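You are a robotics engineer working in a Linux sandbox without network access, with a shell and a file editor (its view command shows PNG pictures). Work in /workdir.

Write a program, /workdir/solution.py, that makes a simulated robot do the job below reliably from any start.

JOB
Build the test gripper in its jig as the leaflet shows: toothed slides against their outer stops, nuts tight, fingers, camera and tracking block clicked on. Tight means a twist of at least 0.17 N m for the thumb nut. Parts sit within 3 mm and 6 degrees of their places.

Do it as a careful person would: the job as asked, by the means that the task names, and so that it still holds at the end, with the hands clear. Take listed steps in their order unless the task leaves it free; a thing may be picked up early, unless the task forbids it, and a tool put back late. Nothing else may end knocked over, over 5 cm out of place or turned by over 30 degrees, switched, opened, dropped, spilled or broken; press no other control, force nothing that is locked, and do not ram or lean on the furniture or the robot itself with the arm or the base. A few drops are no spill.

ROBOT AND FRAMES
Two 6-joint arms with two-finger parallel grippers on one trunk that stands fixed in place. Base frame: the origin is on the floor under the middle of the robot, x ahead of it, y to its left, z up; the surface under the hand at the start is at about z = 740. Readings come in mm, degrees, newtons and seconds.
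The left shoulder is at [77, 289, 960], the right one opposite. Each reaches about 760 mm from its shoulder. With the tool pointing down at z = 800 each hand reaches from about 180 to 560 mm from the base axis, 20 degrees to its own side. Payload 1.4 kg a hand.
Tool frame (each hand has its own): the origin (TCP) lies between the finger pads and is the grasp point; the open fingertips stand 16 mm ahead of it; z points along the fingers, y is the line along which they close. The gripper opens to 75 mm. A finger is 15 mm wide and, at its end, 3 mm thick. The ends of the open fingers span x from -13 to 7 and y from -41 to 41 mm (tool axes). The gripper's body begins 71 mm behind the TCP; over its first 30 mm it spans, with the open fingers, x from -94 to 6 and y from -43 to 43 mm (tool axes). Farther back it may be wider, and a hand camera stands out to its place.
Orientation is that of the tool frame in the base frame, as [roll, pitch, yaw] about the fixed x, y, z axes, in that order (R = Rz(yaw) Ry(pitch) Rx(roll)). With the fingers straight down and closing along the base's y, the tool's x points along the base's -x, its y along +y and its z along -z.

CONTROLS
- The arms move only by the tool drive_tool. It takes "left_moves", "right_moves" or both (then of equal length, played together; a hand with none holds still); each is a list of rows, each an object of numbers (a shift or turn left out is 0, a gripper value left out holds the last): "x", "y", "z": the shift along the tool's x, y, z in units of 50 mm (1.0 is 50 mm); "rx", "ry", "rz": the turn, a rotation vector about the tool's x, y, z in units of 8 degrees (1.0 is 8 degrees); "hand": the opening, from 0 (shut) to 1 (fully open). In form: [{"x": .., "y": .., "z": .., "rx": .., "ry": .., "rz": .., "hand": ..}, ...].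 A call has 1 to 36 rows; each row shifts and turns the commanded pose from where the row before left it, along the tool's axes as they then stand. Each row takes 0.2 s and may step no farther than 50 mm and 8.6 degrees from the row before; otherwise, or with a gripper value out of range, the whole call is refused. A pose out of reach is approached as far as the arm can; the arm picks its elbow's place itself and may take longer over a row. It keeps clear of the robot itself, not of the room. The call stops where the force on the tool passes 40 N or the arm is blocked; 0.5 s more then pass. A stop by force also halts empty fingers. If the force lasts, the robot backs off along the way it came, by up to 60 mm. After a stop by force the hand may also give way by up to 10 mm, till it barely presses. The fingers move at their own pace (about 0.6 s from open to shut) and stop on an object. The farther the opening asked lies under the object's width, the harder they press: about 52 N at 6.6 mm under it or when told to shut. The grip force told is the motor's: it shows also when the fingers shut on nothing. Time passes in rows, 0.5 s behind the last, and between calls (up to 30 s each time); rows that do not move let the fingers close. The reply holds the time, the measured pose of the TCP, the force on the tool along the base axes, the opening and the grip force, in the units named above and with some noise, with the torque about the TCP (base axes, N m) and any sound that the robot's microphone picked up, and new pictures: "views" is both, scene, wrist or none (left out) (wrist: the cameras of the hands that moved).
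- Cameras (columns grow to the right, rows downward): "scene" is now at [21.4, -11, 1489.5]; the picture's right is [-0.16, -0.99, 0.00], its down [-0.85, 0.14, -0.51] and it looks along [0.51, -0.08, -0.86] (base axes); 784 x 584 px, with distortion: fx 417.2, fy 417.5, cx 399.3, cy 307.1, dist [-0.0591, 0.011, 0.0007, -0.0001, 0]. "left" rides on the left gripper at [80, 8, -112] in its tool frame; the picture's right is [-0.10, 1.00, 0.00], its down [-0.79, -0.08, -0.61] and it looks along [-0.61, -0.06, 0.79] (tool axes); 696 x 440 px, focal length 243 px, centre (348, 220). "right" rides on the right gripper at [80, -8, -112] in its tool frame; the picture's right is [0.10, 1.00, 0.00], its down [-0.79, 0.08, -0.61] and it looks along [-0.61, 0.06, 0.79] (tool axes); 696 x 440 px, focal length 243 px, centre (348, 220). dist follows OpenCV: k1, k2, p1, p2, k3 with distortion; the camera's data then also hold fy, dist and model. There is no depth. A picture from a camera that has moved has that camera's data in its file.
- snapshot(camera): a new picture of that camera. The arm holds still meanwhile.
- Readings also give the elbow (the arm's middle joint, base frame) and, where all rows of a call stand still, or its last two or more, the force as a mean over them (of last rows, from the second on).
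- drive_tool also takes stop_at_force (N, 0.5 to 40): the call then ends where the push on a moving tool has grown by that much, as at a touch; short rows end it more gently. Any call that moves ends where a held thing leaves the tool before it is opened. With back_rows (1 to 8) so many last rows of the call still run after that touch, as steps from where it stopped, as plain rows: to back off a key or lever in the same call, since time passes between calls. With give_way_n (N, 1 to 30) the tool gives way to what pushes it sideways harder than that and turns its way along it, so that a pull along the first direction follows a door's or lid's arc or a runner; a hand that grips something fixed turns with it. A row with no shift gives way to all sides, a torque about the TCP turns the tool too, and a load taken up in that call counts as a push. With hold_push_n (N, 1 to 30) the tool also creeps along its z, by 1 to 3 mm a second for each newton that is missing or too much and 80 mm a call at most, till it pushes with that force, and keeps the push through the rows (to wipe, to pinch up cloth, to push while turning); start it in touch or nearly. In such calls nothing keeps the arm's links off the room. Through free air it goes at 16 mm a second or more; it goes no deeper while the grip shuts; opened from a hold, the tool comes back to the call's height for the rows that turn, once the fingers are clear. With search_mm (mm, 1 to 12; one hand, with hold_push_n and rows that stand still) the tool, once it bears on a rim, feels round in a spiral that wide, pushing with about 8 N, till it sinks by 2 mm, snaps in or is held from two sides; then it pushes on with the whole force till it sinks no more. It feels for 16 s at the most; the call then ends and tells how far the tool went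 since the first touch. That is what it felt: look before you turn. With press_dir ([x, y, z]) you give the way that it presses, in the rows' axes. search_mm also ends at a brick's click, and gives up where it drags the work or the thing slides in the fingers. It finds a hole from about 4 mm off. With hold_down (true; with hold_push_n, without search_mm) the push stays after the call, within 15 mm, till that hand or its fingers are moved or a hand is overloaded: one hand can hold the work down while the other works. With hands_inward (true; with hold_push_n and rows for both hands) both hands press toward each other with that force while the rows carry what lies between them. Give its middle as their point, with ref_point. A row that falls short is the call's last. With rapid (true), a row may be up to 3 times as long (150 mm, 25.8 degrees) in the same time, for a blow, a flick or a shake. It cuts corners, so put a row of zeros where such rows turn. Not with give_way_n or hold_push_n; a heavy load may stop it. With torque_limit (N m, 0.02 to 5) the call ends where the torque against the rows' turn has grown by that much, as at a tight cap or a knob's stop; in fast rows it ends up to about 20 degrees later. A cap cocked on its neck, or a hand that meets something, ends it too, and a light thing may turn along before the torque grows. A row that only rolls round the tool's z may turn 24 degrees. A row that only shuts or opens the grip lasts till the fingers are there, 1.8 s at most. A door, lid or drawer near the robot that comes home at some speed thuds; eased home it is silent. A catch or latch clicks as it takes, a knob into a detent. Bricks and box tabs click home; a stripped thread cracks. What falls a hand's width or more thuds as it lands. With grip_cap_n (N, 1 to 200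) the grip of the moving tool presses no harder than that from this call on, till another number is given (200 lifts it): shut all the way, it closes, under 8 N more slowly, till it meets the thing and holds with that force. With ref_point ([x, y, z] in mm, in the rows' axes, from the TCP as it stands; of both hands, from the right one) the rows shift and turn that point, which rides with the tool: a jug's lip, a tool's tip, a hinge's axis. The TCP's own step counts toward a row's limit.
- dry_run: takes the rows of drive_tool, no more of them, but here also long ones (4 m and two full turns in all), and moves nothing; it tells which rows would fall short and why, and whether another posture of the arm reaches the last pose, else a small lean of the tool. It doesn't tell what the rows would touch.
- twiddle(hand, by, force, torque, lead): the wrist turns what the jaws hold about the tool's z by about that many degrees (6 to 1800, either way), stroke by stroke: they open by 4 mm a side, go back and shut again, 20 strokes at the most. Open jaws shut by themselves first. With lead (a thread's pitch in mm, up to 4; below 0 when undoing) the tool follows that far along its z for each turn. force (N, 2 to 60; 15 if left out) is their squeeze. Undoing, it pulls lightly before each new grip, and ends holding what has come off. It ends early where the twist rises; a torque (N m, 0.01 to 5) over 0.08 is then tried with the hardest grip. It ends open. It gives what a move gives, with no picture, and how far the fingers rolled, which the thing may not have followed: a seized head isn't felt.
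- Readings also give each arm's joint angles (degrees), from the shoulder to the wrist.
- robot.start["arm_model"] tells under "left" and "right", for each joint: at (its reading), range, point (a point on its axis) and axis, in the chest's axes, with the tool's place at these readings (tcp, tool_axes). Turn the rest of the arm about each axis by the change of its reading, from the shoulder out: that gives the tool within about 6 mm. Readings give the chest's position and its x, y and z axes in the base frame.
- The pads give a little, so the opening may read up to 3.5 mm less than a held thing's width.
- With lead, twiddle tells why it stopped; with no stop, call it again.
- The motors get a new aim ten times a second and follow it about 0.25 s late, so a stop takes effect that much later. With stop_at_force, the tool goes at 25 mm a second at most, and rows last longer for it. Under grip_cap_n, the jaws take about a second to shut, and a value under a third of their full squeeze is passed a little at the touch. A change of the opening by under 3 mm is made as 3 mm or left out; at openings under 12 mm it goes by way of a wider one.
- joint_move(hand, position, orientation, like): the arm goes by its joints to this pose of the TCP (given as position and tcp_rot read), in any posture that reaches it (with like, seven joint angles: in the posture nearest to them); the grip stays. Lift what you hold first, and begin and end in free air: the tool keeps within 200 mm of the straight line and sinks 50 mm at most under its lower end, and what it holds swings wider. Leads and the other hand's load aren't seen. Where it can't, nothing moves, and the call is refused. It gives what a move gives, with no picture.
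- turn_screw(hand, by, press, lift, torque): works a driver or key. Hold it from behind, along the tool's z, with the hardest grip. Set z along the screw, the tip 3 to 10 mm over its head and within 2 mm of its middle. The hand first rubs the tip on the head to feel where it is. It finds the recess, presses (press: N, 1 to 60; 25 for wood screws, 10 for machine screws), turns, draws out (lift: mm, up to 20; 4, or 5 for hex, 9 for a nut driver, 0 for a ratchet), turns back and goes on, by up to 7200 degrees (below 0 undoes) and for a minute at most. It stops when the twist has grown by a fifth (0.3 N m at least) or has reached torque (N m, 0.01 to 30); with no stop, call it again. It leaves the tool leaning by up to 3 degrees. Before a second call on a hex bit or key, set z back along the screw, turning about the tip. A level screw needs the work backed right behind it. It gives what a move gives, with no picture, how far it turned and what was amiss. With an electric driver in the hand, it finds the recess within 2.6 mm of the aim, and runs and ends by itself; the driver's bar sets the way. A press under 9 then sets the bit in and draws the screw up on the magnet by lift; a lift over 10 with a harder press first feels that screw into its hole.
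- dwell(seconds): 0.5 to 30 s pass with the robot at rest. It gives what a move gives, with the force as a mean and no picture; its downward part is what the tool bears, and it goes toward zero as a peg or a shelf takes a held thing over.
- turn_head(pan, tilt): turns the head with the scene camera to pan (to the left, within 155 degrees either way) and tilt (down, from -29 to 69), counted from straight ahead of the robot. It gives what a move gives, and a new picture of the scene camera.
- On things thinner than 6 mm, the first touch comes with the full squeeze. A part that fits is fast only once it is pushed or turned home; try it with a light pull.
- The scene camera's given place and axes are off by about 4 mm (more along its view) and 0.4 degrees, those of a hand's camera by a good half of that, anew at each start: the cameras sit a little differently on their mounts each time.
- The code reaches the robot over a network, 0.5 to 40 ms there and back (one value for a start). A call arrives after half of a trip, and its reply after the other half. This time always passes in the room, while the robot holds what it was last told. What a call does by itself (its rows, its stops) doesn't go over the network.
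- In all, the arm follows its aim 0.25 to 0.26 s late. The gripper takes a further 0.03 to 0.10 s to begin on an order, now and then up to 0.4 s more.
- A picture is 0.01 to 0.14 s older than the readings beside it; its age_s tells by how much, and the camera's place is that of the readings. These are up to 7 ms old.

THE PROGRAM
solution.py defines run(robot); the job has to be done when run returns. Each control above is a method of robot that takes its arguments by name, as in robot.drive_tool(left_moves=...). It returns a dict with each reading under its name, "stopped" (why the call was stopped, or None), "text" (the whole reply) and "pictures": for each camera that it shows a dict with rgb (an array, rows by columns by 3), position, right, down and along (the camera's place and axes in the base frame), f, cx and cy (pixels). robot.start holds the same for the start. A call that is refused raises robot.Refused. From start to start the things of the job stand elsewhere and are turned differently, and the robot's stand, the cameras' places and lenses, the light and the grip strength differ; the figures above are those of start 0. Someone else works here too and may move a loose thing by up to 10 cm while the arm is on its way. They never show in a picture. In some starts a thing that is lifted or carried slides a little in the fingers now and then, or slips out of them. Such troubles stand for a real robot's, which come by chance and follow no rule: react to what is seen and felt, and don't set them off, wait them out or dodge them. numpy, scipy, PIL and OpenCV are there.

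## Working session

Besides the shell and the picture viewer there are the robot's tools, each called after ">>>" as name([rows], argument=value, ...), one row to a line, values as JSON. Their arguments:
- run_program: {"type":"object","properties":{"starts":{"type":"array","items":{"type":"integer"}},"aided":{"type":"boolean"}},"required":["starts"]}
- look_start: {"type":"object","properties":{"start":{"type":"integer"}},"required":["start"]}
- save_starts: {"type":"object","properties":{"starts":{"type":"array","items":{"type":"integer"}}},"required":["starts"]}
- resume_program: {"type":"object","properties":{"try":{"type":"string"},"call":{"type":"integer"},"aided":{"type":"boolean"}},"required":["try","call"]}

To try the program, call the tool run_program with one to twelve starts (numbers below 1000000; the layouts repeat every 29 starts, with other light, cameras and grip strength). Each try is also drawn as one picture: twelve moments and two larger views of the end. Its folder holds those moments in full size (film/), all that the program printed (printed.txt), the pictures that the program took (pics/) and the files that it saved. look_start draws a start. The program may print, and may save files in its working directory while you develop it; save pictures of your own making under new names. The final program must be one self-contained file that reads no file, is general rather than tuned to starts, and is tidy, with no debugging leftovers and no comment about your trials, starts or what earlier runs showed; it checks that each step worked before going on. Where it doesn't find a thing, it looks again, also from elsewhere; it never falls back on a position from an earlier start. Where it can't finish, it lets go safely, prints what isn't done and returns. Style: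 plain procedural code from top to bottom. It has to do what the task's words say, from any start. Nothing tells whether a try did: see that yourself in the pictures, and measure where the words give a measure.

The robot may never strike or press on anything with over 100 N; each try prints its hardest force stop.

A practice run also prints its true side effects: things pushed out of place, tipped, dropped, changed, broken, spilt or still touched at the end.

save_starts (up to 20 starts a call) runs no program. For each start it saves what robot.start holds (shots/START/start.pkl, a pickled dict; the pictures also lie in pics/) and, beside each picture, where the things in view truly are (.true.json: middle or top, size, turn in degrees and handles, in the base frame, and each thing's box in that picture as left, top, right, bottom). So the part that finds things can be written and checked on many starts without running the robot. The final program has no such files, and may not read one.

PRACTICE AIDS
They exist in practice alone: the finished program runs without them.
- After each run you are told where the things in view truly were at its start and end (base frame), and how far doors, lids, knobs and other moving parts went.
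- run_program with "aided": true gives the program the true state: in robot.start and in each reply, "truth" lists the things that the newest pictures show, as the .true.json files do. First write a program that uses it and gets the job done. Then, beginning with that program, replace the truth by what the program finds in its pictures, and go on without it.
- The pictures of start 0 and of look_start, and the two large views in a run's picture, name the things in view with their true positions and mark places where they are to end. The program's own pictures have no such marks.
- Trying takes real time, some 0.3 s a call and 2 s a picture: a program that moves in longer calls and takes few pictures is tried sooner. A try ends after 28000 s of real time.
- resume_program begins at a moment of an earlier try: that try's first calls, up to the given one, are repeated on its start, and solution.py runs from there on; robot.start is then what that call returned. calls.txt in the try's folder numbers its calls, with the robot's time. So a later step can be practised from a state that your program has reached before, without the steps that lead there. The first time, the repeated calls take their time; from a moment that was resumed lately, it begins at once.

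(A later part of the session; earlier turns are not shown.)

```bash
cd /workdir; ./o | sed 's/^\[[^]]*\]//; s/  */ /g'
```

```text
/workdir/runs/022_start2
 down [-0. 0.65 1.24 -1.88 0. -0. ] [ 32.06 41.86 76.39 26.51 104.11 28.5 ]
 still [6.31 4.28 8.32] [172.2 38.2 176.2] [ 32.2 42.2 0. 74.5 26.8 104.6 28.5] [ 0.14 0.37 -2. 0.39 0.39 0.01]
 still [6.21 4.18 8.22] [172.3 38.2 176.2] [ 32.2 42.2 0. 74.5 26.8 104.6 28.5] [ 0.17 0.39 -2.02 0.45 0.49 0.04]
 still [6.11 4.18 8.02] [172.3 38.2 176.2] [ 32.2 42.2 0. 74.5 26.8 104.6 28.5] [ 0.18 0.38 -1.96 0.4 0.5 0.04]
 still [6.01 4.08 7.92] [172.3 38.2 176.2] [ 32.2 42.2 0. 74.5 26.8 104.6 28.5] [ 0.17 0.35 -1.89 0.36 0.49 0.04]
 still [5.81 3.98 7.72] [172.3 38.2 176.2] [ 32.2 42.2 0. 74.6 26.8 104.6 28.5] [ 0.18 0.31 -1.77 0.28 0.49 0.04]
 still [5.71 3.98 7.62] [172.3 38.2 176.2] [ 32.2 42.2 0. 74.6 26.8 104.6 28.5] [ 0.18 0.29 -1.72 0.25 0.5 0.05]
 same [1.41 0.28 4.12] [172.3 37.2 176.4] [ 32. 41.6 0. 76.1 26.7 103.9 28.5] [-0.14 -0.24 -0.4 0.25 -0.28 -0.03]
 same [ 2.31 -0.12 2.82] [172.3 37.2 176.4] [ 31.8 41.9 0. 75.9 26.7 103.8 28.4] [-0.23 -0.03 -0.45 0.07 -0.34 -0.11]
 same [ 2.01 -3.32 3.22] [172.7 37. 176.5] [ 31.6 41.6 0. 76.1 27. 103.9 28.2] [-0.47 -0.24 -0.33 0.46 -0.27 -0.28]
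 same [ 1.11 -1.02 3.12] [172.4 37. 176.4] [ 31.8 41.6 0. 76.1 26.8 103.8 28.5] [-0.26 -0.23 -0.27 0.32 -0.36 -0.05]
 same [ 1.21 -0.02 2.82] [172.8 37.2 176.9] [ 32. 41.8 0. 76. 26.8 104. 28.1] [-0.07 -0.08 -0.43 0.28 -0.09 -0.34]
 same [ 1.61 -0.82 3.92] [172.2 37.1 176.4] [ 31.8 41.6 0. 76. 26.8 103.6 28.3] [-0.31 -0.31 -0.25 0.18 -0.51 -0.15]
 same [1.61 0.18 4.82] [172.4 37. 176.6] [ 31.9 41.8 0. 75.5 27.3 103.7 28.4] [-0.19 -0.1 -0.89 0.78 -0.44 -0.16]
 same [-0.29 -0.72 2.62] [172.5 36.9 176.6] [ 31.9 41.5 0. 76.4 26.8 103.7 28.4] [-0.15 -0.36 0.01 0.29 -0.37 -0.08]
 still [-0.19 -0.72 2.92] [172.4 36.9 176.6] [ 31.9 41.5 0. 76.4 26.8 103.7 28.4] [-0.19 -0.4 0.03 0.25 -0.48 -0.13]
 still [-0.19 -0.72 2.92] [172.4 36.9 176.6] [ 31.9 41.5 0. 76.4 26.8 103.7 28.4] [-0.19 -0.4 0.03 0.25 -0.48 -0.13]
 still [-0.09 -0.62 2.92] [172.4 36.9 176.6] [ 31.9 41.5 0. 76.4 26.8 103.7 28.4] [-0.19 -0.37 -0.03 0.28 -0.48 -0.12]
 still [-0.09 -0.62 2.92] [172.4 37. 176.6] [ 31.9 41.5 0. 76.4 26.8 103.7 28.4] [-0.17 -0.44 0.12 0.11 -0.42 -0.14]
 j1 0.0 [-0.09 -0.62 2.92] [172.4 37. 176.6] [ 31.9 41.5 0. 76.4 26.8 103.7 28.4] [-0.17 -0.44 0.12 0.11 -0.42 -0.14]
 j1 0.1 [ 0.01 -0.32 2.02] [172.5 36.9 176.6] [ 31.9 41.6 0. 76.3 26.8 103.7 28.4] [-0.13 -0.21 -0.1 0.26 -0.36 -0.07]
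 j1 0.2 [0.01 1.78 2.82] [172.4 37. 176.6] [ 32.1 41.7 0. 76. 26.9 103.8 28.5] [ 0.07 -0.1 -0.44 0.38 -0.28 0.06]
 j1 0.3 [-0.69 2.48 3.02] [172.4 37. 176.6] [ 32.2 41.7 0. 75.9 26.9 103.8 28.6] [ 0.18 -0.16 -0.39 0.41 -0.22 0.15]
 j1 0.4 [-0.69 2.48 3.02] [172.4 37. 176.6] [ 32.2 41.7 0. 75.9 26.9 103.8 28.6] [ 0.18 -0.16 -0.39 0.41 -0.22 0.15]
 j1 0.5 [-1.29 3.98 3.22] [172.3 37. 176.6] [ 32.4 41.8 0. 75.9 27. 103.9 28.8] [ 0.34 -0.14 -0.46 0.44 -0.21 0.27]
 j1 0.6 [-1.29 3.68 2.42] [172.6 37.1 177.2] [ 32.4 41.8 0. 76.1 26.8 103.9 28.3] [ 0.34 -0.13 -0.26 0.18 -0.25 -0.23]
 j1 0.7 [-2.49 5.28 2.42] [172.7 37.1 177.4] [ 32.6 41.8 0. 76.1 26.8 104. 28.3] [ 0.58 -0.14 -0.27 0.25 -0.14 -0.19]
 j1 0.8 [-2.89 5.88 2.52] [172.7 37.1 177.4] [ 32.7 41.8 0. 76. 26.9 104. 28.4] [ 0.66 -0.15 -0.28 0.29 -0.09 -0.12]
 j1 0.9 [-3.49 7.38 2.42] [172.7 37.1 177.4] [ 32.9 41.8 0. 76. 26.9 104.1 28.5] [ 0.85 -0.06 -0.42 0.37 0.02 0.04]
 j1 1.0 [-3.79 7.88 2.52] [172.6 37.1 177.4] [ 33. 41.8 0. 76. 26.9 104.1 28.6] [ 0.89 -0.1 -0.35 0.31 -0.05 0.06]
 j1 1.1 [-4.09 8.38 2.92] [172.6 37.1 177.4] [ 33. 41.8 0. 76. 26.9 104.1 28.6] [ 0.96 -0.12 -0.42 0.41 -0.01 0.12]
 j1 1.2 [-4.19 8.78 1.72] [172.6 37.2 177.7] [ 33. 41.8 0. 76.2 26.5 104. 28.3] [ 0.98 -0.12 -0.09 -0.07 -0.12 -0.14]
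 j1 1.3 [-4.19 8.78 1.72] [172.6 37.1 177.7] [ 33. 41.8 0. 76.2 26.5 104. 28.3] [ 0.96 -0.05 -0.24 0.1 -0.18 -0.13]
 j1 1.4 [-4.89 9.98 1.72] [172.6 37.1 177.8] [ 33.2 41.8 0. 76.2 26.6 104. 28.4] [ 1.12 -0.04 -0.26 0.12 -0.15 -0.08]
 j1 1.5 [-5.09 10.18 1.42] [172.7 37.1 177.9] [ 33.2 41.8 0. 76.2 26.6 104. 28.4] [ 1.16 -0.01 -0.27 0.13 -0.09 -0.11]
 j5 0.00 [-5.09 10.08 1.62] [172.6 37.1 177.9] [ 33.2 41.8 0. 76.2 26.5 104. 28.4] [ 1.12 -0.08 -0.18 0.05 -0.2 -0.16]
 j5 0.15 [-5.09 10.08 1.62] [172.6 37.1 177.9] [ 33.2 41.8 0. 76.2 26.5 104. 28.4] [ 1.12 -0.08 -0.18 0.05 -0.2 -0.16]
 j5 0.30 [-5.09 10.18 1.52] [172.6 37.1 177.9] [ 33.2 41.8 0. 76.2 26.5 104. 28.4] [ 1.13 -0.06 -0.19 0.05 -0.2 -0.15]
 j5 0.45 [-5.79 9.98 1.22] [173. 37.1 178.1] [ 33.3 41.8 0. 76.3 26.7 104.3 28.4] [ 1.25 -0.05 -0.19 0.22 0.11 -0.17]
 j5 0.60 [-5.59 9.68 1.32] [173. 37.1 178. ] [ 33.3 41.8 0. 76.2 26.7 104.3 28.4] [ 1.22 -0.04 -0.23 0.26 0.15 -0.11]
 j5 0.75 [-5.59 9.28 1.12] [173. 37.1 178. ] [ 33.3 41.8 0. 76.2 26.7 104.3 28.3] [ 1.18 -0.08 -0.11 0.18 0.13 -0.15]
 j5 0.90 [-5.59 9.38 1.12] [173. 37.1 178. ] [ 33.3 41.8 0. 76.2 26.7 104.3 28.3] [ 1.19 -0.07 -0.13 0.19 0.13 -0.14]
 j5 1.05 [-4.99 8.58 2.02] [173.3 37.2 177.8] [ 33.3 41.8 0. 76. 27. 104.7 28.5] [ 1.21 -0.02 -0.45 0.55 0.57 0.05]
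 j5 1.20 [-4.89 8.58 2.02] [173.3 37.2 177.8] [ 33.3 41.9 0. 76. 27. 104.7 28.5] [ 1.2 0. -0.48 0.57 0.56 0.04]
 j5 1.35 [-3.89 7.98 1.52] [173.6 37.6 177.8] [ 33.3 41.9 0. 76.2 26.5 105.1 28.4] [ 1.24 0.03 -0.28 0.14 1.04 -0.03]
 j5 1.50 [-3.89 7.98 1.42] [173.6 37.6 177.8] [ 33.3 41.9 0. 76.2 26.6 105.1 28.4] [ 1.24 0.03 -0.27 0.12 1.04 -0.03]
 j5 1.65 [-4.69 8.08 1.12] [173.8 37.6 177.9] [ 33.4 41.9 0. 76.1 26.8 105.3 28.5] [ 1.35 -0.01 -0.14 0.14 1.22 0. ]
```

```bash
cd /workdir && ls -la . src x w | head -150 && wc -l src/*.py
```

```text
.:
total 164
drwxr-xr-x 11 agent agent   4096 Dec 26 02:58 .
drwxr-xr-x 22 root  root    4096 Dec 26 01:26 ..
drwxr-xr-x  2 agent agent   4096 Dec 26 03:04 __pycache__
-rwxr-xr-x  1 agent agent    285 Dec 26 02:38 build.sh
-rwxr-xr-x  1 agent agent    268 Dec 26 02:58 mk
-rwxr-xr-x  1 agent agent    425 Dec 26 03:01 o
drwxr-xr-x  2 agent agent   4096 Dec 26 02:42 old
drwxr-xr-x  2 agent agent   4096 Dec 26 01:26 pics
drwxr-xr-x 34 agent agent   4096 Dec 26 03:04 runs
drwxr-xr-x 31 agent agent   4096 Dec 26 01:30 shots
-rw-r--r--  1 agent agent 100495 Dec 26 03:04 solution.py
drwxr-xr-x  2 agent agent   4096 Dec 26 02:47 src
drwxr-xr-x  3 agent agent   4096 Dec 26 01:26 start0
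drwxr-xr-x  2 agent agent   4096 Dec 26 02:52 w
drwxr-xr-x  2 agent agent   4096 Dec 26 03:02 x

src:
total 124
drwxr-xr-x  2 agent agent  4096 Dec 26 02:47 .
drwxr-xr-x 11 agent agent  4096 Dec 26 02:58 ..
-rw-r--r--  1 agent agent  4053 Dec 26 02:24 a_geom.py
-rw-r--r--  1 agent agent  9153 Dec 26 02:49 b_shapes.py
-rw-r--r--  1 agent agent 11782 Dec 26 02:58 c_kit.py
-rw-r--r--  1 agent agent 10283 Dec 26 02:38 d_edges.py
-rw-r--r--  1 agent agent  4811 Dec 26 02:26 e_arm.py
-rw-r--r--  1 agent agent 10239 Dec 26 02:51 f_world.py
-rw-r--r--  1 agent agent 11475 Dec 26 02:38 g_find.py
-rw-r--r--  1 agent agent  5546 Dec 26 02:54 h_move.py
-rw-r--r--  1 agent agent 10247 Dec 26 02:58 i_look.py
-rw-r--r--  1 agent agent  7329 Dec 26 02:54 j_plan.py
-rw-r--r--  1 agent agent 10497 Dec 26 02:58 k_work.py
-rw-r--r--  1 agent agent  3812 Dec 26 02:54 zz_dev.py

w:
total 510676
drwxr-xr-x  2 agent agent      4096 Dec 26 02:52 .
drwxr-xr-x 11 agent agent      4096 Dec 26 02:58 ..
-rw-r--r--  1 agent agent       585 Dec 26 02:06 C1.pkl
-rw-r--r--  1 agent agent 268441082 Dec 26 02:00 S1.pkl
-rw-r--r--  1 agent agent 240027055 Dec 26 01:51 V3.pkl
-rw-r--r--  1 agent agent   1433282 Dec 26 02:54 a.png
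-rw-r--r--  1 agent agent    958383 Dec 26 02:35 b.png
-rw-r--r--  1 agent agent       149 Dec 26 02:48 dev.py
-rw-r--r--  1 agent agent       278 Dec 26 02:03 g1.py
-rw-r--r--  1 agent agent       175 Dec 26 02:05 g2.py
-rw-r--r--  1 agent agent       838 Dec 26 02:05 g3.py
-rw-r--r--  1 agent agent      1387 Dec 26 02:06 g4.py
-rw-r--r--  1 agent agent      1751 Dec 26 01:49 h1.py
-rw-r--r--  1 agent agent       941 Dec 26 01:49 h2.py
-rw-r--r--  1 agent agent      1129 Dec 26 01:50 h3.py
-rw-r--r--  1 agent agent      2331 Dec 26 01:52 k1.py
-rw-r--r--  1 agent agent       767 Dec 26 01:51 k2.py
-rw-r--r--  1 agent agent       931 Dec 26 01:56 k3.py
-rw-r--r--  1 agent agent      1079 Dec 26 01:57 k4.py
-rw-r--r--  1 agent agent       811 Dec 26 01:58 k5.py
-rw-r--r--  1 agent agent       284 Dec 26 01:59 l1.py
-rw-r--r--  1 agent agent       389 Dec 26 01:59 l2.py
-rw-r--r--  1 agent agent       218 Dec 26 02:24 load.py
-rw-r--r--  1 agent agent      3945 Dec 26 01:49 mfit.py
-rw-r--r--  1 agent agent   2470259 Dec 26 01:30 ov0.png
-rw-r--r--  1 agent agent   2241989 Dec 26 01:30 ov1.png
-rw-r--r--  1 agent agent   2228023 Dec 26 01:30 ov2.png
-rw-r--r--  1 agent agent   2550461 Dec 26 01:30 ov3.png
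-rw-r--r--  1 agent agent   2400125 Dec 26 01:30 ov4.png
-rw-r--r--  1 agent agent      1517 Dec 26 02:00 p1.py
-rw-r--r--  1 agent agent      4550 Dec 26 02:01 p2.py
-rw-r--r--  1 agent agent      1732 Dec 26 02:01 p3.py
-rw-r--r--  1 agent agent      1264 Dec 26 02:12 p4.py
-rw-r--r--  1 agent agent      2001 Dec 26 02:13 p5.py
-rw-r--r--  1 agent agent       165 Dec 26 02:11 s1.py
-rw-r--r--  1 agent agent       550 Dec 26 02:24 t1.py
-rw-r--r--  1 agent agent      2014 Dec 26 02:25 t2.py
-rw-r--r--  1 agent agent       522 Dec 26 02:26 t3.py
-rw-r--r--  1 agent agent      1244 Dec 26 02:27 t4.py
-rw-r--r--  1 agent agent      1204 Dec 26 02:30 t5.py
-rw-r--r--  1 agent agent      3155 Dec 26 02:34 t6.py
-rw-r--r--  1 agent agent       975 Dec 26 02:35 t7.py
-rw-r--r--  1 agent agent      2575 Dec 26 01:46 tools.py
-rw-r--r--  1 agent agent       906 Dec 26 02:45 tp.py
-rw-r--r--  1 agent agent       283 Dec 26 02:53 tq.py
-rw-r--r--  1 agent agent      1311 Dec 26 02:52 v.py
-rw-r--r--  1 agent agent      1929 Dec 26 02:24 viz.py

x:
total 40
drwxr-xr-x  2 agent agent 4096 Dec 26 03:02 .
drwxr-xr-x 11 agent agent 4096 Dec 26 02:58 ..
-rw-r--r--  1 agent agent  379 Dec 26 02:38 1.py
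-rw-r--r--  1 agent agent 1439 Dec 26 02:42 2.py
-rw-r--r--  1 agent agent  438 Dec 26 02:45 3.py
-rw-r--r--  1 agent agent 1108 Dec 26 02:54 4.py
-rw-r--r--  1 agent agent 1236 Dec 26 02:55 5.py
-rw-r--r--  1 agent agent 1268 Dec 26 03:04 6.py
-rw-r--r--  1 agent agent  583 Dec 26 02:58 main.py
-rw-r--r--  1 agent agent  696 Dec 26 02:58 tmp.py
  150 src/a_geom.py
  202 src/b_shapes.py
  230 src/c_kit.py
  187 src/d_edges.py
  100 src/e_arm.py
  262 src/f_world.py
  208 src/g_find.py
  129 src/h_move.py
  220 src/i_look.py
  142 src/j_plan.py
  248 src/k_work.py
   58 src/zz_dev.py
 2136 total
```

```bash
cd /workdir && cat src/a_geom.py src/b_shapes.py src/c_kit.py
```

```text
"""Builds the test gripper in its jig with two arms, following the leaflet.

The parts are known by their dimensions. They are found by colour in the head camera's picture and measured by
fitting their edges to the hand cameras' pictures. One Kalman filter keeps their places and the arms' reading errors.
Each part is picked, regrasped on the table where need be, lined up over its seat by sight and pushed home by feel.
"""

import itertools

import cv2
import numpy as np
from scipy.spatial import ConvexHull
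from scipy.spatial.transform import Rotation

# ---------------------------------------------------------------------------
# Poses: 4 x 4 matrices, millimetres and degrees
# ---------------------------------------------------------------------------

UP = np.array([0.0, 0.0, 1.0])


def pose(R=None, p=(0, 0, 0)):
    T = np.eye(4)
    if R is not None:
        T[:3, :3] = R
    T[:3, 3] = p
    return T


def shift(x=0.0, y=0.0, z=0.0):
    return pose(None, (x, y, z))


def axis_turn(i, j, degrees):
    a = np.radians(degrees)
    T = np.zeros(np.shape(a) + (4, 4)) + np.eye(4)
    T[..., i, i] = T[..., j, j] = np.cos(a)
    T[..., j, i] = np.sin(a)
    T[..., i, j] = -T[..., j, i]
    return T


def rx(degrees):
    return axis_turn(1, 2, degrees)


def ry(degrees):
    return axis_turn(2, 0, degrees)


def rz(degrees):
    return axis_turn(0, 1, degrees)


def inverse(T):
    result = np.array(T)
    result[..., :3, :3] = np.swapaxes(T[..., :3, :3], -1, -2)
    result[..., :3, 3:] = -result[..., :3, :3] @ T[..., :3, 3:]
    return result


def apply(T, points):
    if T.ndim == 2:
        return np.asarray(points) @ T[:3, :3].T + T[:3, 3]
    return np.asarray(points) @ np.swapaxes(T[..., :3, :3], -1, -2) + T[..., None, :3, 3]


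def about(point, T):
    """The motion T made about a point instead of the origin."""
    return pose(None, point) @ T @ pose(None, -np.asarray(point, float))


def from_twist(v):
    """Pose from a shift (first three values) and a rotation vector (last three)."""
    return pose(cv2.Rodrigues(np.radians(np.array(v[3:], float)))[0], v[:3])


def from_twists(rows):
    T = np.tile(np.eye(4), (len(rows), 1, 1))
    T[:, :3, :3], T[:, :3, 3] = Rotation.from_rotvec(rows[:, 3:], degrees=True).as_matrix(), rows[:, :3]
    return T


def to_twist(T):
    R = T[:3, :3]
    w = np.array([R[2, 1] - R[1, 2], R[0, 2] - R[2, 0], R[1, 0] - R[0, 1]]) / 2
    s, c = length(w), (np.trace(R) - 1) / 2
    if c < -0.9:
        return np.r_[T[:3, 3], Rotation.from_matrix(R).as_rotvec(degrees=True)]
    return np.r_[T[:3, 3], np.degrees(w * (np.arctan2(s, c) / s if s > 1e-9 else 1))]


def adjoint(T):
    """Carries a small twist from the frame T into the frame in which T is given."""
    A = np.zeros((6, 6))
    A[:3, :3] = A[3:, 3:] = T[:3, :3]
    x, y, z = np.radians(T[:3, 3])
    A[:3, 3:] = np.array([[0, -z, y], [z, 0, -x], [-y, x, 0]]) @ T[:3, :3]
    return A


def turn_onto(a, b):
    """The shortest turn that takes the direction a to b."""
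    return pose(Rotation.align_vectors([b], [a])[0].as_matrix())


def between(A, B, fraction):
    return A @ from_twist(fraction * to_twist(inverse(A) @ B))


def length(v):
    return float(np.sqrt(np.dot(v, v)))


def dot(a, b):
    return np.einsum("...i,...i->...", a, b)


def unit(v):
    v = np.asarray(v, float)
    return v / np.maximum(np.sqrt(dot(v, v)), 1e-9)[..., None]


def cross(a, b):
    return a[..., [1, 2, 0]] * b[..., [2, 0, 1]] - a[..., [2, 0, 1]] * b[..., [1, 2, 0]]


def angle_between(a, b):
    return np.degrees(np.arccos(np.clip(dot(unit(a), unit(b)), -1, 1)))


def gap(A, B):
    """Distance and angle between two poses."""
    v = to_twist(inverse(A) @ B)
    return length(v[:3]), length(v[3:])


def heading(v):
    return np.degrees(np.arctan2(v[..., 1], v[..., 0]))


def wrap(degrees, period=360.0):
    return (degrees + period / 2) % period - period / 2


def thinned(count, most):
    """At most so many evenly spread indices."""
    return np.linspace(0, count - 1, min(most, count)).astype(int)


# ---------------------------------------------------------------------------
# Shapes: convex solids (they hide and collide) with sampled edges (they are seen)
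# An edge sample is a row: axis point, tangent, two face normals, radius, kind.
# ---------------------------------------------------------------------------

CREASE, SMOOTH, MARK = 0, 1, 2
EDGE_STEP = 2.0


def edge_rows(points, tangent, first, second, radius, kind):
    rows = np.zeros((len(points), 14))
    rows[:, 0:3], rows[:, 3:6], rows[:, 6:9], rows[:, 9:12] = points, tangent, first, second
    rows[:, 12], rows[:, 13] = radius, kind
    return rows


def spread(a, b, keep_off=0.5):
    """Evenly spaced points between a and b."""
    a, b = np.asarray(a, float), np.asarray(b, float)
    span = length(b - a)
    count = int(max(0.0, span - 2 * keep_off) / EDGE_STEP + 0.613)
    keep = min(0.5, keep_off / max(span, 1e-6))
    return a + np.outer(keep + (1 - 2 * keep) * (np.arange(count) + 0.5) / max(count, 1), b - a)


def contour(corners, radius):
    """Samples and outward normals of a counter-clockwise polygon with rounded corners, and the corners' arcs."""
    corners = np.array(corners, float)
    along = unit(np.roll(corners, -1, 0) - corners)
    out = np.c_[along[:, 1], -along[:, 0]]
    before = np.roll(out, 1, 0)
    centres = corners - radius * (out + before) / (1 + dot(out, before))[:, None]
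    points, normals = [], []
    for i, centre in enumerate(centres):
        side = spread(centre, centres[(i + 1) % len(centres)], 0.0 if radius > 1.5 else 0.5)
        start = heading(before[i])
        sweep = wrap(heading(out[i]) - start)
        count = int(np.radians(sweep) * radius / EDGE_STEP + 0.613) if radius > 1.5 else 0
        angles = np.radians(start + sweep * (np.arange(count) + 0.5) / max(count, 1))
        arc = np.c_[np.cos(angles), np.sin(angles)]
        points += [centre + radius * arc, side + radius * out[i]]
        normals += [arc, np.tile(out[i], (len(side), 1))]
    return np.vstack(points), lifted(np.vstack(normals), 0), list(zip(centres, before, out))


def lifted(points, z):
    return np.c_[points, np.full(len(points), float(z))]


def prism(corners, z0, z1, radius=0.0, bevel=0.0):
    """A convex polygon drawn up from z0 to z1, with rounded corners and bevelled rims."""
    points, normals, arcs = contour(corners, radius)
    ease = 1.7 * bevel
    rows = [edge_rows(lifted(points, z) - ease * (normals + way * UP), cross(UP, normals), way * UP, normals, ease,
                      CREASE) for z, way in ((z0, -1), (z1, 1))]
    planes, rim = [[0, 0, 1, z1], [0, 0, -1, -z0]], []
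    for centre, before, after in arcs:
        line = spread([*centre, z0], [*centre, z1], 0.4 + bevel)
        rows.append(edge_rows(line, UP, [*before, 0], [*after, 0], radius, SMOOTH if radius > 1.5 else CREASE))
        for n in [after] + [unit(a * before + (3 - a) * after) for a in (1, 2) if radius > 1.5]:
            planes.append([*n, 0, n @ centre + radius])
            rim.append(centre + radius * n)
        rim += [centre + radius * before] * (radius > 0)
    return [dict(edges=np.vstack(rows), planes=np.array(planes, float),
                 hull=np.vstack([lifted(rim, z0), lifted(rim, z1)]))]


def rectangle(x0, x1, y0, y1):
    return [(x0, y0), (x1, y0), (x1, y1), (x0, y1)]


def box(x0, x1, y0, y1, z0, z1, radius=0.0, bevel=0.0):
    return prism(rectangle(x0, x1, y0, y1), z0, z1, radius, bevel)


def square(x, y, side, z0, z1, radius=0.0, bevel=0.0):
    return box(x - side / 2, x + side / 2, y - side / 2, y + side / 2, z0, z1, radius, bevel)


def rod(x, y, diameter, z0, z1, bevel=0.0):
    return square(x, y, diameter, z0, z1, diameter / 2 - 1e-3, bevel)


def convex(points):
    """The convex solid round some points."""
    hull = ConvexHull(np.array(points, float))
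    normals, rows = hull.equations[:, :3], []
    for i, j in ((i, j) for i, others in enumerate(hull.neighbors) for j in others if i < j):
        bend = angle_between(normals[i], normals[j])
        if bend > 0.5:
            a, b = hull.points[np.intersect1d(hull.simplices[i], hull.simplices[j])]
            rows.append(edge_rows(spread(a, b), unit(b - a), normals[i], normals[j], 0, CREASE if bend > 25 else SMOOTH))
    planes = np.unique((hull.equations * [1, 1, 1, -1]).round(4), axis=0)
    return [dict(edges=np.vstack(rows), planes=planes, hull=hull.points[hull.vertices])]


def post(x, y, side, z0, z1, chamfer):
    """A square post with a chamfered end."""
    rings = [(side / 2, z0), (side / 2, z1 - chamfer), (side / 2 - chamfer, z1)]
    return convex([(x + a * half, y + b * half, z) for half, z in rings for a in (-1, 1) for b in (-1, 1)])


def mark(corners, z, radius=0.0):
    """The outline of a hole or of a print on a face that looks up."""
    points, normals, _ = contour(corners, radius)
    return [dict(edges=edge_rows(lifted(points, z), cross(UP, normals), UP, UP, 0, MARK))]


def square_mark(x, y, side, z, radius=0.0):
    return mark(rectangle(x - side / 2, x + side / 2, y - side / 2, y + side / 2), z, radius)


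def round_mark(x, y, diameter, z):
    return square_mark(x, y, diameter, z, diameter / 2 - 1e-3)


def band(corners, z, radius):
    """A level line round an upright wall."""
    points, normals, _ = contour(corners, radius)
    return [dict(edges=edge_rows(lifted(points, z), cross(UP, normals), normals, normals, 0, MARK))]


def moved(T, pieces):
    result = []
    for piece in pieces:
        edges = piece["edges"].copy()
        edges[:, :3] = apply(T, edges[:, :3])
        for i in (3, 6, 9):
            edges[:, i:i + 3] = edges[:, i:i + 3] @ T[:3, :3].T
        result.append(dict(edges=edges))
        if "planes" in piece:
            normals = piece["planes"][:, :3] @ T[:3, :3].T
            result[-1].update(planes=np.c_[normals, piece["planes"][:, 3] + normals @ T[:3, 3]],
                              hull=apply(T, piece["hull"]))
    return result


def twice(pieces):
    """The pieces and their copy half a turn round."""
    return pieces + moved(rz(180), pieces)


def shape(pieces, filling=None):
    """Joins pieces, less the edges at which a face runs on into another piece. A hollow thing names its filling."""
    solids = [p for p in pieces if "planes" in p]
    kept = []
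    for piece in pieces:
        e = piece["edges"]
        keep = np.ones(len(e), bool)
        for other in solids:
            if other is not piece and "planes" in piece:
                for a, b in ((e[:, 6:9], e[:, 9:12]), (e[:, 9:12], e[:, 6:9])):
                    probe = e[:, :3] + (e[:, 12:13] + 0.3) * a + np.where(e[:, 13:] == SMOOTH, 0, e[:, 12:13] - 0.1) * b
                    keep &= (probe @ other["planes"][:, :3].T - other["planes"][:, 3]).max(1) > 0
        kept.append(e[keep])
    solids = filling or solids
    most = max(len(s["planes"]) for s in solids)
    hull = np.vstack([s["hull"] for s in solids])
    centre = (hull.min(0) + hull.max(0)) / 2
    reach = np.linalg.norm(hull - centre, axis=1).max()
    rims = np.vstack([s["edges"] for s in solids])
    probes = np.vstack([hull, rims[:, :3] + rims[:, 12:13] * unit(rims[:, 6:9] + rims[:, 9:12])])
    cells = np.floor(probes / np.clip(reach / 10, 3.0, 20.0))
    return dict(edges=np.vstack(kept), hulls=[s["hull"] for s in solids], centre=centre, reach=reach,
                planes=np.array([np.resize(s["planes"], (most, 4)) for s in solids]),
                hull=hull[ConvexHull(hull).vertices], probes=probes[np.unique(cells, axis=0, return_index=True)[1]])


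def distance_to(body, points):
    """How far at least points lie outside a shape, in its frame; negative inside."""
    planes = body["planes"]
    heights = planes[..., :3].reshape(-1, 3) @ points.T - planes[..., 3].reshape(-1, 1)
    return heights.reshape(len(planes), -1, len(points)).max(1).min(0)


def least_distances(body, T, groups):
    """For each group of points, how far at least it lies outside a shape at a pose; exact only near it."""
    points = apply(inverse(T), groups)
    distances = np.linalg.norm(points - body["centre"], axis=-1) - body["reach"]
    near = distances < 50
    if near.any():
        distances[near] = distance_to(body, points[near])
    return distances.min(-1)


def clearance(first, second, enough):
    """The least distance between two lists of (shape, pose), up to a distance that is enough."""
    least = enough
    centres = np.array([apply(T, body["centre"]) for body, T in second]).reshape(-1, 3)
    reaches = np.array([body["reach"] for body, _ in second])
    for body, T in first:
        apart = np.linalg.norm(centres - apply(T, body["centre"]), axis=1) - reaches - body["reach"]
        for other, U in (second[i] for i in np.flatnonzero(apart < least)):
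            relative = inverse(U) @ T
            for a, b, into in ((body, other, relative), (other, body, inverse(relative))):
                points = apply(into, a["probes"])
                points = points[np.linalg.norm(points - b["centre"], axis=1) < b["reach"] + max(least, 0)]
                if len(points):
                    least = min(least, distance_to(b, points).min())
    return least


# ---------------------------------------------------------------------------
# The kit: each part in its own frame (z up from its foot), its colours, grips and seats
# The housing's frame has x along it to the right and y away from the robot, at the table's level.
# ---------------------------------------------------------------------------

TABLE = 740.0
PLAIN, GREY, BLUE, YELLOW, ORANGE, GREEN, HIDDEN = range(7)
X_AXIS, Y_AXIS, Z_AXIS = np.eye(3)
UNDERSIDE = rx(180)
MARKER = np.array([[0, 0, 0, 0, 0, 0], [0, 0, 1, 1, 1, 0], [0, 1, 1, 0, 1, 0],
                   [0, 0, 1, 0, 1, 0], [0, 0, 1, 1, 0, 0], [0, 0, 0, 0, 0, 0]])


def jig_shape():
    screws = round_mark(79.3, 33.9, 8, 6.5) + round_mark(79.3, -33.9, 8, 6.5)
    return shape(box(-90.6, 90.6, -45.1, 45.1, 0, 6, 6.5, 0.5) + box(-50, 50, -28.5, 28.5, 6, 17, 3, 0.5)
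                 + twice(screws + box(62.8, 78.3, -8, 8, 6, 28.3)))


def cross_plate(z0, z1, bevel):
    """The outline that housing, deck and cover share."""
    return box(-50, 50, -27, 27, z0, z1, 4.5, bevel) + box(-10, 10, -48, 48, z0, z1, 6.4, bevel)


def housing_shape():
    return shape(cross_plate(28.3, 34, 0.5) + box(-84, 84, -14, 14, 28.3, 34, 4.4, 0.5)
                 + box(-45, 45, -23.6, 23.6, 6, 28.3) + twice(rod(0, 38, 5.9, 34, 72, 0.8))
                 + rod(-70, 0, 7.8, 34, 44, 0.6) + square(70, 0, 10, 34, 44, 0, 0.6)
                 + mark(rectangle(-10.3, 30.3, -11.3, 11.3), 33.6) + mark(rectangle(-29, -27, -20.5, 20.5), 33.7))


def rack_shape():
    return shape(box(-85, 85, -26.6, 26.6, 0, 5, 5.4, 0.5) + box(-62.3, -48.2, -25, 25, 5, 14.2, 2, 0.5)
                 + square(-1, 0, 8, 5, 14.1, 0, 0.5) + square(52.5, 0, 8, 5, 14.1, 0, 0.5)
                 + twice(round_mark(76, 0, 8, 5.5)))


def leaflet_shape():
    sheet = moved(rx(69), box(-210, 210, 0, 297, -3, 0))
    stand = convex([(x, y, z) for x in (-210, 210) for y, z in ((4, 0), (190, 0), (108, 272))])
    return shape(sheet, sheet + stand + box(-210, 210, -16, 4, 0, 8))


def servo_shape():
    outline = rectangle(-10, 30, -11, 11)
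    return shape(prism(outline, 0, 34, 2.2) + rod(0, 0, 8, 34, 39) + post(0, 0, 6, 39, 52, 1.2)
                 + band(outline, 7.7, 2.2) + band(outline, 26, 2.2))


def card_shape():
    return shape(box(-0.75, 0.75, -20, 20, 0, 28) + box(-4, 4, -15, 15, 26.5, 35))


def deck_shape():
    rib = rectangle(16.8, 46.4, 8, 9.8)
    marks = mark(rectangle(-46.4, 46.4, -22.3, 22.3), 23.6) + round_mark(0, 0, 9, 16)
    walls = box(46.4, 50, -24, 24, 16, 24) + box(-47, 47, 22.3, 27, 16, 24) + prism(rib, 16, 23.8)
    holes = round_mark(0, 38, 6.5, 23.6) + moved(UNDERSIDE, round_mark(0, 38, 6.5, -0.3))
    return shape(cross_plate(0, 23.9, 0.35) + marks + twice(holes + mark(rib, 23.7)),
                 box(-50, 50, -27, 27, 0, 16, 4.5) + twice(walls + box(-10, 10, 22.3, 48, 0, 24, 6.4)))


def pinion_shape():
    tooth = prism([(9.2, -1.45), (12, -1.4), (14, -0.6), (14, 0.6), (12, 1.4), (9.2, 1.45)], 0, 7.2)
    teeth = [piece for k in range(12) for piece in moved(rz(30 * k), tooth)]
    return shape(rod(0, 0, 19.4, 0, 7.2) + rod(0, 0, 14, 7.2, 19.1, 0.85) + teeth + square_mark(0, 0, 7.6, 18.7)
                 + moved(UNDERSIDE, square_mark(0, 0, 7.6, -0.3)))


def slide_shape():
    tooth = prism([(-2.36, -14.3), (2.36, -14.3), (0.8, -10.35), (-0.8, -10.35)], 0, 7.6)
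    teeth = [piece for k in range(6) for piece in moved(shift(-16.1 - 2 * np.pi * k), tooth)]
    return shape(box(-8.1, 7.9, -22, 6, 0, 7.6) + box(-50.1, -8.1, -22, -14.3, 0, 7.6) + teeth
                 + box(-7.1, 7, -6, 6, 7.6, 13.4, 0, 0.3) + post(0, 0, 9.9, 13.4, 25.6, 1.2))


def cover_shape():
    holes = twice(mark(rectangle(13, 45.9, -6.5, 6.5), 0) + round_mark(0, 38, 6.6, 0))
    return shape(cross_plate(0, 4.1, 0.35) + rod(0, 0, 22.7, 4.1, 15, 0.35) + round_mark(0, 0, 14.9, 14.8)
                 + moved(shift(z=3.9), holes) + moved(UNDERSIDE, holes))


def nut_shape():
    return shape(rod(0, 0, 14.3, 0, 6.3, 0.4) + rod(0, 0, 25, 6.3, 16, 0.5) + round_mark(0, 0, 6.3, 15.7)
                 + moved(UNDERSIDE, round_mark(0, 0, 6.3, -0.3)))


def block_shape():
    return shape(square(0, 0, 24, 0, 23.6, 1.6, 0.6) + square_mark(0, 0, 16.8, 23.6))


def camera_shape():
    return shape(square(0, 0, 24, 0, 23, 2.7, 0.8) + rod(0, 0, 14.9, 23, 29.6, 0.2)
                 + moved(UNDERSIDE, square_mark(0, 0, 12.2, -0.4)))


def finger_shape():
    profiles = [rectangle(-9.1, 9.1, 0, 15.7), [(-9.1, 15.7), (9.1, 15.7), (-5, 34.2), (-13.1, 34.2)],
                [(-13.1, 34.2), (-5, 34.2), (-5, 53.2), (-5.8, 54), (-12.3, 54), (-13.1, 53.2)]]
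    return shape([piece for profile in profiles for piece in moved(rx(90), prism(profile, -8, 8))]
                 + moved(UNDERSIDE, square_mark(0, 0, 11.4, -0.3)))


def tip_shape():
    return shape(box(-7, 7, -11, 11, 0, 18, 2.4, 0.4) + moved(UNDERSIDE, mark(rectangle(-4.5, 4.5, -8.5, 8.5), -0.2)))


def spots(tone, points, normal=UP):
    """Places on a part that look dark (tone 0) or light (tone 1): rows of point, normal and tone."""
    return np.array([[*point, *normal, tone] for point in points], float)


def ring(radius, z, count=8):
    return rz(np.arange(count) * 360 / count)[:, :3, 0] * radius + [0, 0, z]


def cube_faces(z):
    steps = (-7, -2.5, 2.5, 7)
    return np.vstack([spots(1, [12 * n + a * cross(UP, n) + (z + b) * UP for a in steps for b in steps], n)
                      for n in ring(1, 0, 4)])


def hole_tones(z, inside, outside, normal):
    return np.vstack([spots(0, ring(inside, z), normal), spots(1, ring(outside, z), normal)])


def marker_tones():
    cells = [spots(MARKER[i, j], [(2.8 * j - 7, 7 - 2.8 * i, 23.6)]) for i in range(6) for j in range(6)]
    return np.vstack(cells + [spots(1, ring(10.2, 23.6, 4)), cube_faces(12), hole_tones(0, 2, 9, -UP)])


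def camera_tones():
    lens = [spots(0, [7.5 * n + [0, 0, 26.5]], n) for n in ring(1, 0)]
    return np.vstack(lens + [spots(0, ring(6, 29.6)), cube_faces(12), hole_tones(0, 3, 9, -UP)])


def flat_grips(points, *widths, cost=0):
    """Grips (point, closing axis, width, cost) across x, y and z; a width of None leaves that axis out."""
    return [(point, axis, width, cost) for point in points for axis, width in zip(np.eye(3), widths) if width]


def round_grips(z, diameter, count, cost=0):
    return [((0, 0, z), axis, diameter, cost) for axis in ring(1, 0, 2 * count)[:count]]


# A kind: its shape, colours, how many turns about z look alike, the spots that tell its faces apart, and its grips.
KINDS = {
    "table": dict(shape=shape(box(-360, 360, -650, 650, -25, 0)), colours=[PLAIN], turns=2),
    "jig": dict(shape=jig_shape(), colours=[GREY], turns=2),
    "housing": dict(shape=housing_shape(), colours=[GREY], turns=1),
    "rack": dict(shape=rack_shape(), colours=[GREY], turns=1),
    "leaflet": dict(shape=leaflet_shape(), colours=[GREY, BLUE, ORANGE, GREEN], turns=1),
    "servo": dict(shape=servo_shape(), colours=[GREY, ORANGE], turns=1,
                  grips=flat_grips([(10, 0, 26)], 40, 22) + flat_grips([(10, 0, 30)], 40, 22, cost=3)),
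    "card": dict(shape=card_shape(), colours=[GREEN, GREY], turns=2,
                 grips=flat_grips([(0, 0, 31)], 8, 30)),
    "deck": dict(shape=deck_shape(), colours=[BLUE], turns=2,
                 grips=flat_grips([(0, -38, 15), (0, 38, 15)], 20) + flat_grips([(-28, 0, 15), (28, 0, 15)], None, 54)),
    "pinion": dict(shape=pinion_shape(), colours=[YELLOW], turns=4,
                   tones=np.vstack([hole_tones(19.1, 2, 6, UP), hole_tones(0, 2, 7, -UP)]),
                   grips=round_grips(14.5, 14, 12) + round_grips(3.6, 28, 6) + flat_grips([(0, 0, 9.5)], None, None, 19)),
    "slide": dict(shape=slide_shape(), colours=[YELLOW], turns=1,
                  grips=flat_grips([(0, 0, 20.5)], 9.9, 9.9) + flat_grips([(0, -14, 3.8)], 16, None, 7.6)
                  + flat_grips([(-25, -17, 3.8)], None, 11.6, 7.6)),
    "cover": dict(shape=cover_shape(), colours=[GREY], turns=2,
                  grips=round_grips(11, 22.7, 12) + flat_grips([(0, -38, 2), (0, 38, 2)], 20, None, 4.1)),
    "nut": dict(shape=nut_shape(), colours=[YELLOW], turns=24,
                tones=np.vstack([hole_tones(16, 1, 8, UP), hole_tones(0, 1, 5.5, -UP)]),
                grips=round_grips(11.5, 25, 12) + flat_grips([(0, 0, 8)], None, None, 16)),
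    "block": dict(shape=block_shape(), colours=[GREY], turns=1, tones=marker_tones(),
                  grips=flat_grips([(0, 0, 13)], 24, 24, 23.6)),
    "camera": dict(shape=camera_shape(), colours=[GREY], turns=4, tones=camera_tones(),
                   grips=flat_grips([(0, 0, 12.5)], 24, 24)),
    "finger": dict(shape=finger_shape(), colours=[BLUE], turns=1,
                   grips=flat_grips([(-9, 0, 44)], 8.1, 16) + flat_grips([(0, 0, 8.5)], 18.2, 16)),
    "tip": dict(shape=tip_shape(), colours=[ORANGE], turns=2, tones=hole_tones(0, 1.5, 6, -UP),
                grips=flat_grips([(0, 0, 10)], 14, 22, 18)),
}

CARD_IN_RACK = shift(-55.3, 0, 5)


def leaflet_step(label, kind, on, seat, entry, push, drop=0):
    """A part with its seat on an earlier one, how far above the seat it first meets the work, the push it may need,
    and from how far above the seat it may be let go."""
    return dict(label=label, kind=kind, on=on, seat=seat, entry=entry, push=push, drop=drop)


STEPS = [
    leaflet_step("servo", "servo", "housing", shift(0, 0, 11), 23, 6, 10),
    leaflet_step("driver card", "card", "housing", shift(-28, 0, 12), 22, 6, 5),
    leaflet_step("guide deck", "deck", "housing", shift(0, 0, 34), 38, 6),
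    leaflet_step("pinion", "pinion", "servo", shift(0, 0, 39), 13, 6, 3),
    leaflet_step("left slide", "slide", "housing", rz(180) @ shift(38.2, 0, 50), 8, 5, 2),
    leaflet_step("right slide", "slide", "housing", shift(38.2, 0, 50), 8, 5, 2),
    leaflet_step("cover", "cover", "housing", shift(0, 0, 58), 18, 6),
    leaflet_step("far thumb nut", "nut", "housing", shift(0, 38, 62), 10, 4),
    leaflet_step("near thumb nut", "nut", "housing", shift(0, -38, 62), 10, 4),
    leaflet_step("tracking block", "block", "housing", shift(-70, 0, 34), 10, 25),
    leaflet_step("wrist camera", "camera", "housing", shift(70, 0, 34), 10, 25),
    leaflet_step("left finger", "finger", "left slide", shift(0, 0, 13.4), 12, 25),
    leaflet_step("right finger", "finger", "right slide", shift(0, 0, 13.4), 12, 25),
    leaflet_step("left fingertip", "tip", "left finger", shift(-9, 0, 38.6), 16, 25),
    leaflet_step("right fingertip", "tip", "right finger", shift(-9, 0, 38.6), 16, 25),
]


def alike(kind):
    """The turns about its z after which a part looks and fits the same."""
    return rz(np.arange(KINDS[kind]["turns"]) * 360 / KINDS[kind]["turns"])


def resting_poses(kind):
    """The ways in which a part can lie firmly on a level top, upright first, with its middle over the origin."""
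    if "rests" not in KINDS[kind]:
        body = KINDS[kind]["shape"]
        solids = [ConvexHull(points) for points in body["hulls"]]
        points = body["hull"] - np.average([s.points.mean(0) for s in solids], 0, [s.volume for s in solids])
        faces = ConvexHull(points).equations
        ups = [UP]
        for up in -faces[np.argsort(-faces[:, 3]), :3] if "grips" in KINDS[kind] else []:
            heights = -(apply(turn_onto(up, UP), points) @ np.vstack([UP, unit(ring(0.12, 1, 16))]).T).min(0)
            if heights.argmin() == 0 and angle_between(alike(kind)[:, None, :3, :3] @ up, np.array(ups)).min() > 16:
                ups.append(up)
        turns = [turn_onto(up, UP) for up in ups]
        KINDS[kind]["rests"] = [shift(*-apply(T, body["centre"])[:2], -apply(T, body["hull"])[:, 2].min()) @ T
                                for T in turns]
    return KINDS[kind]["rests"]
```

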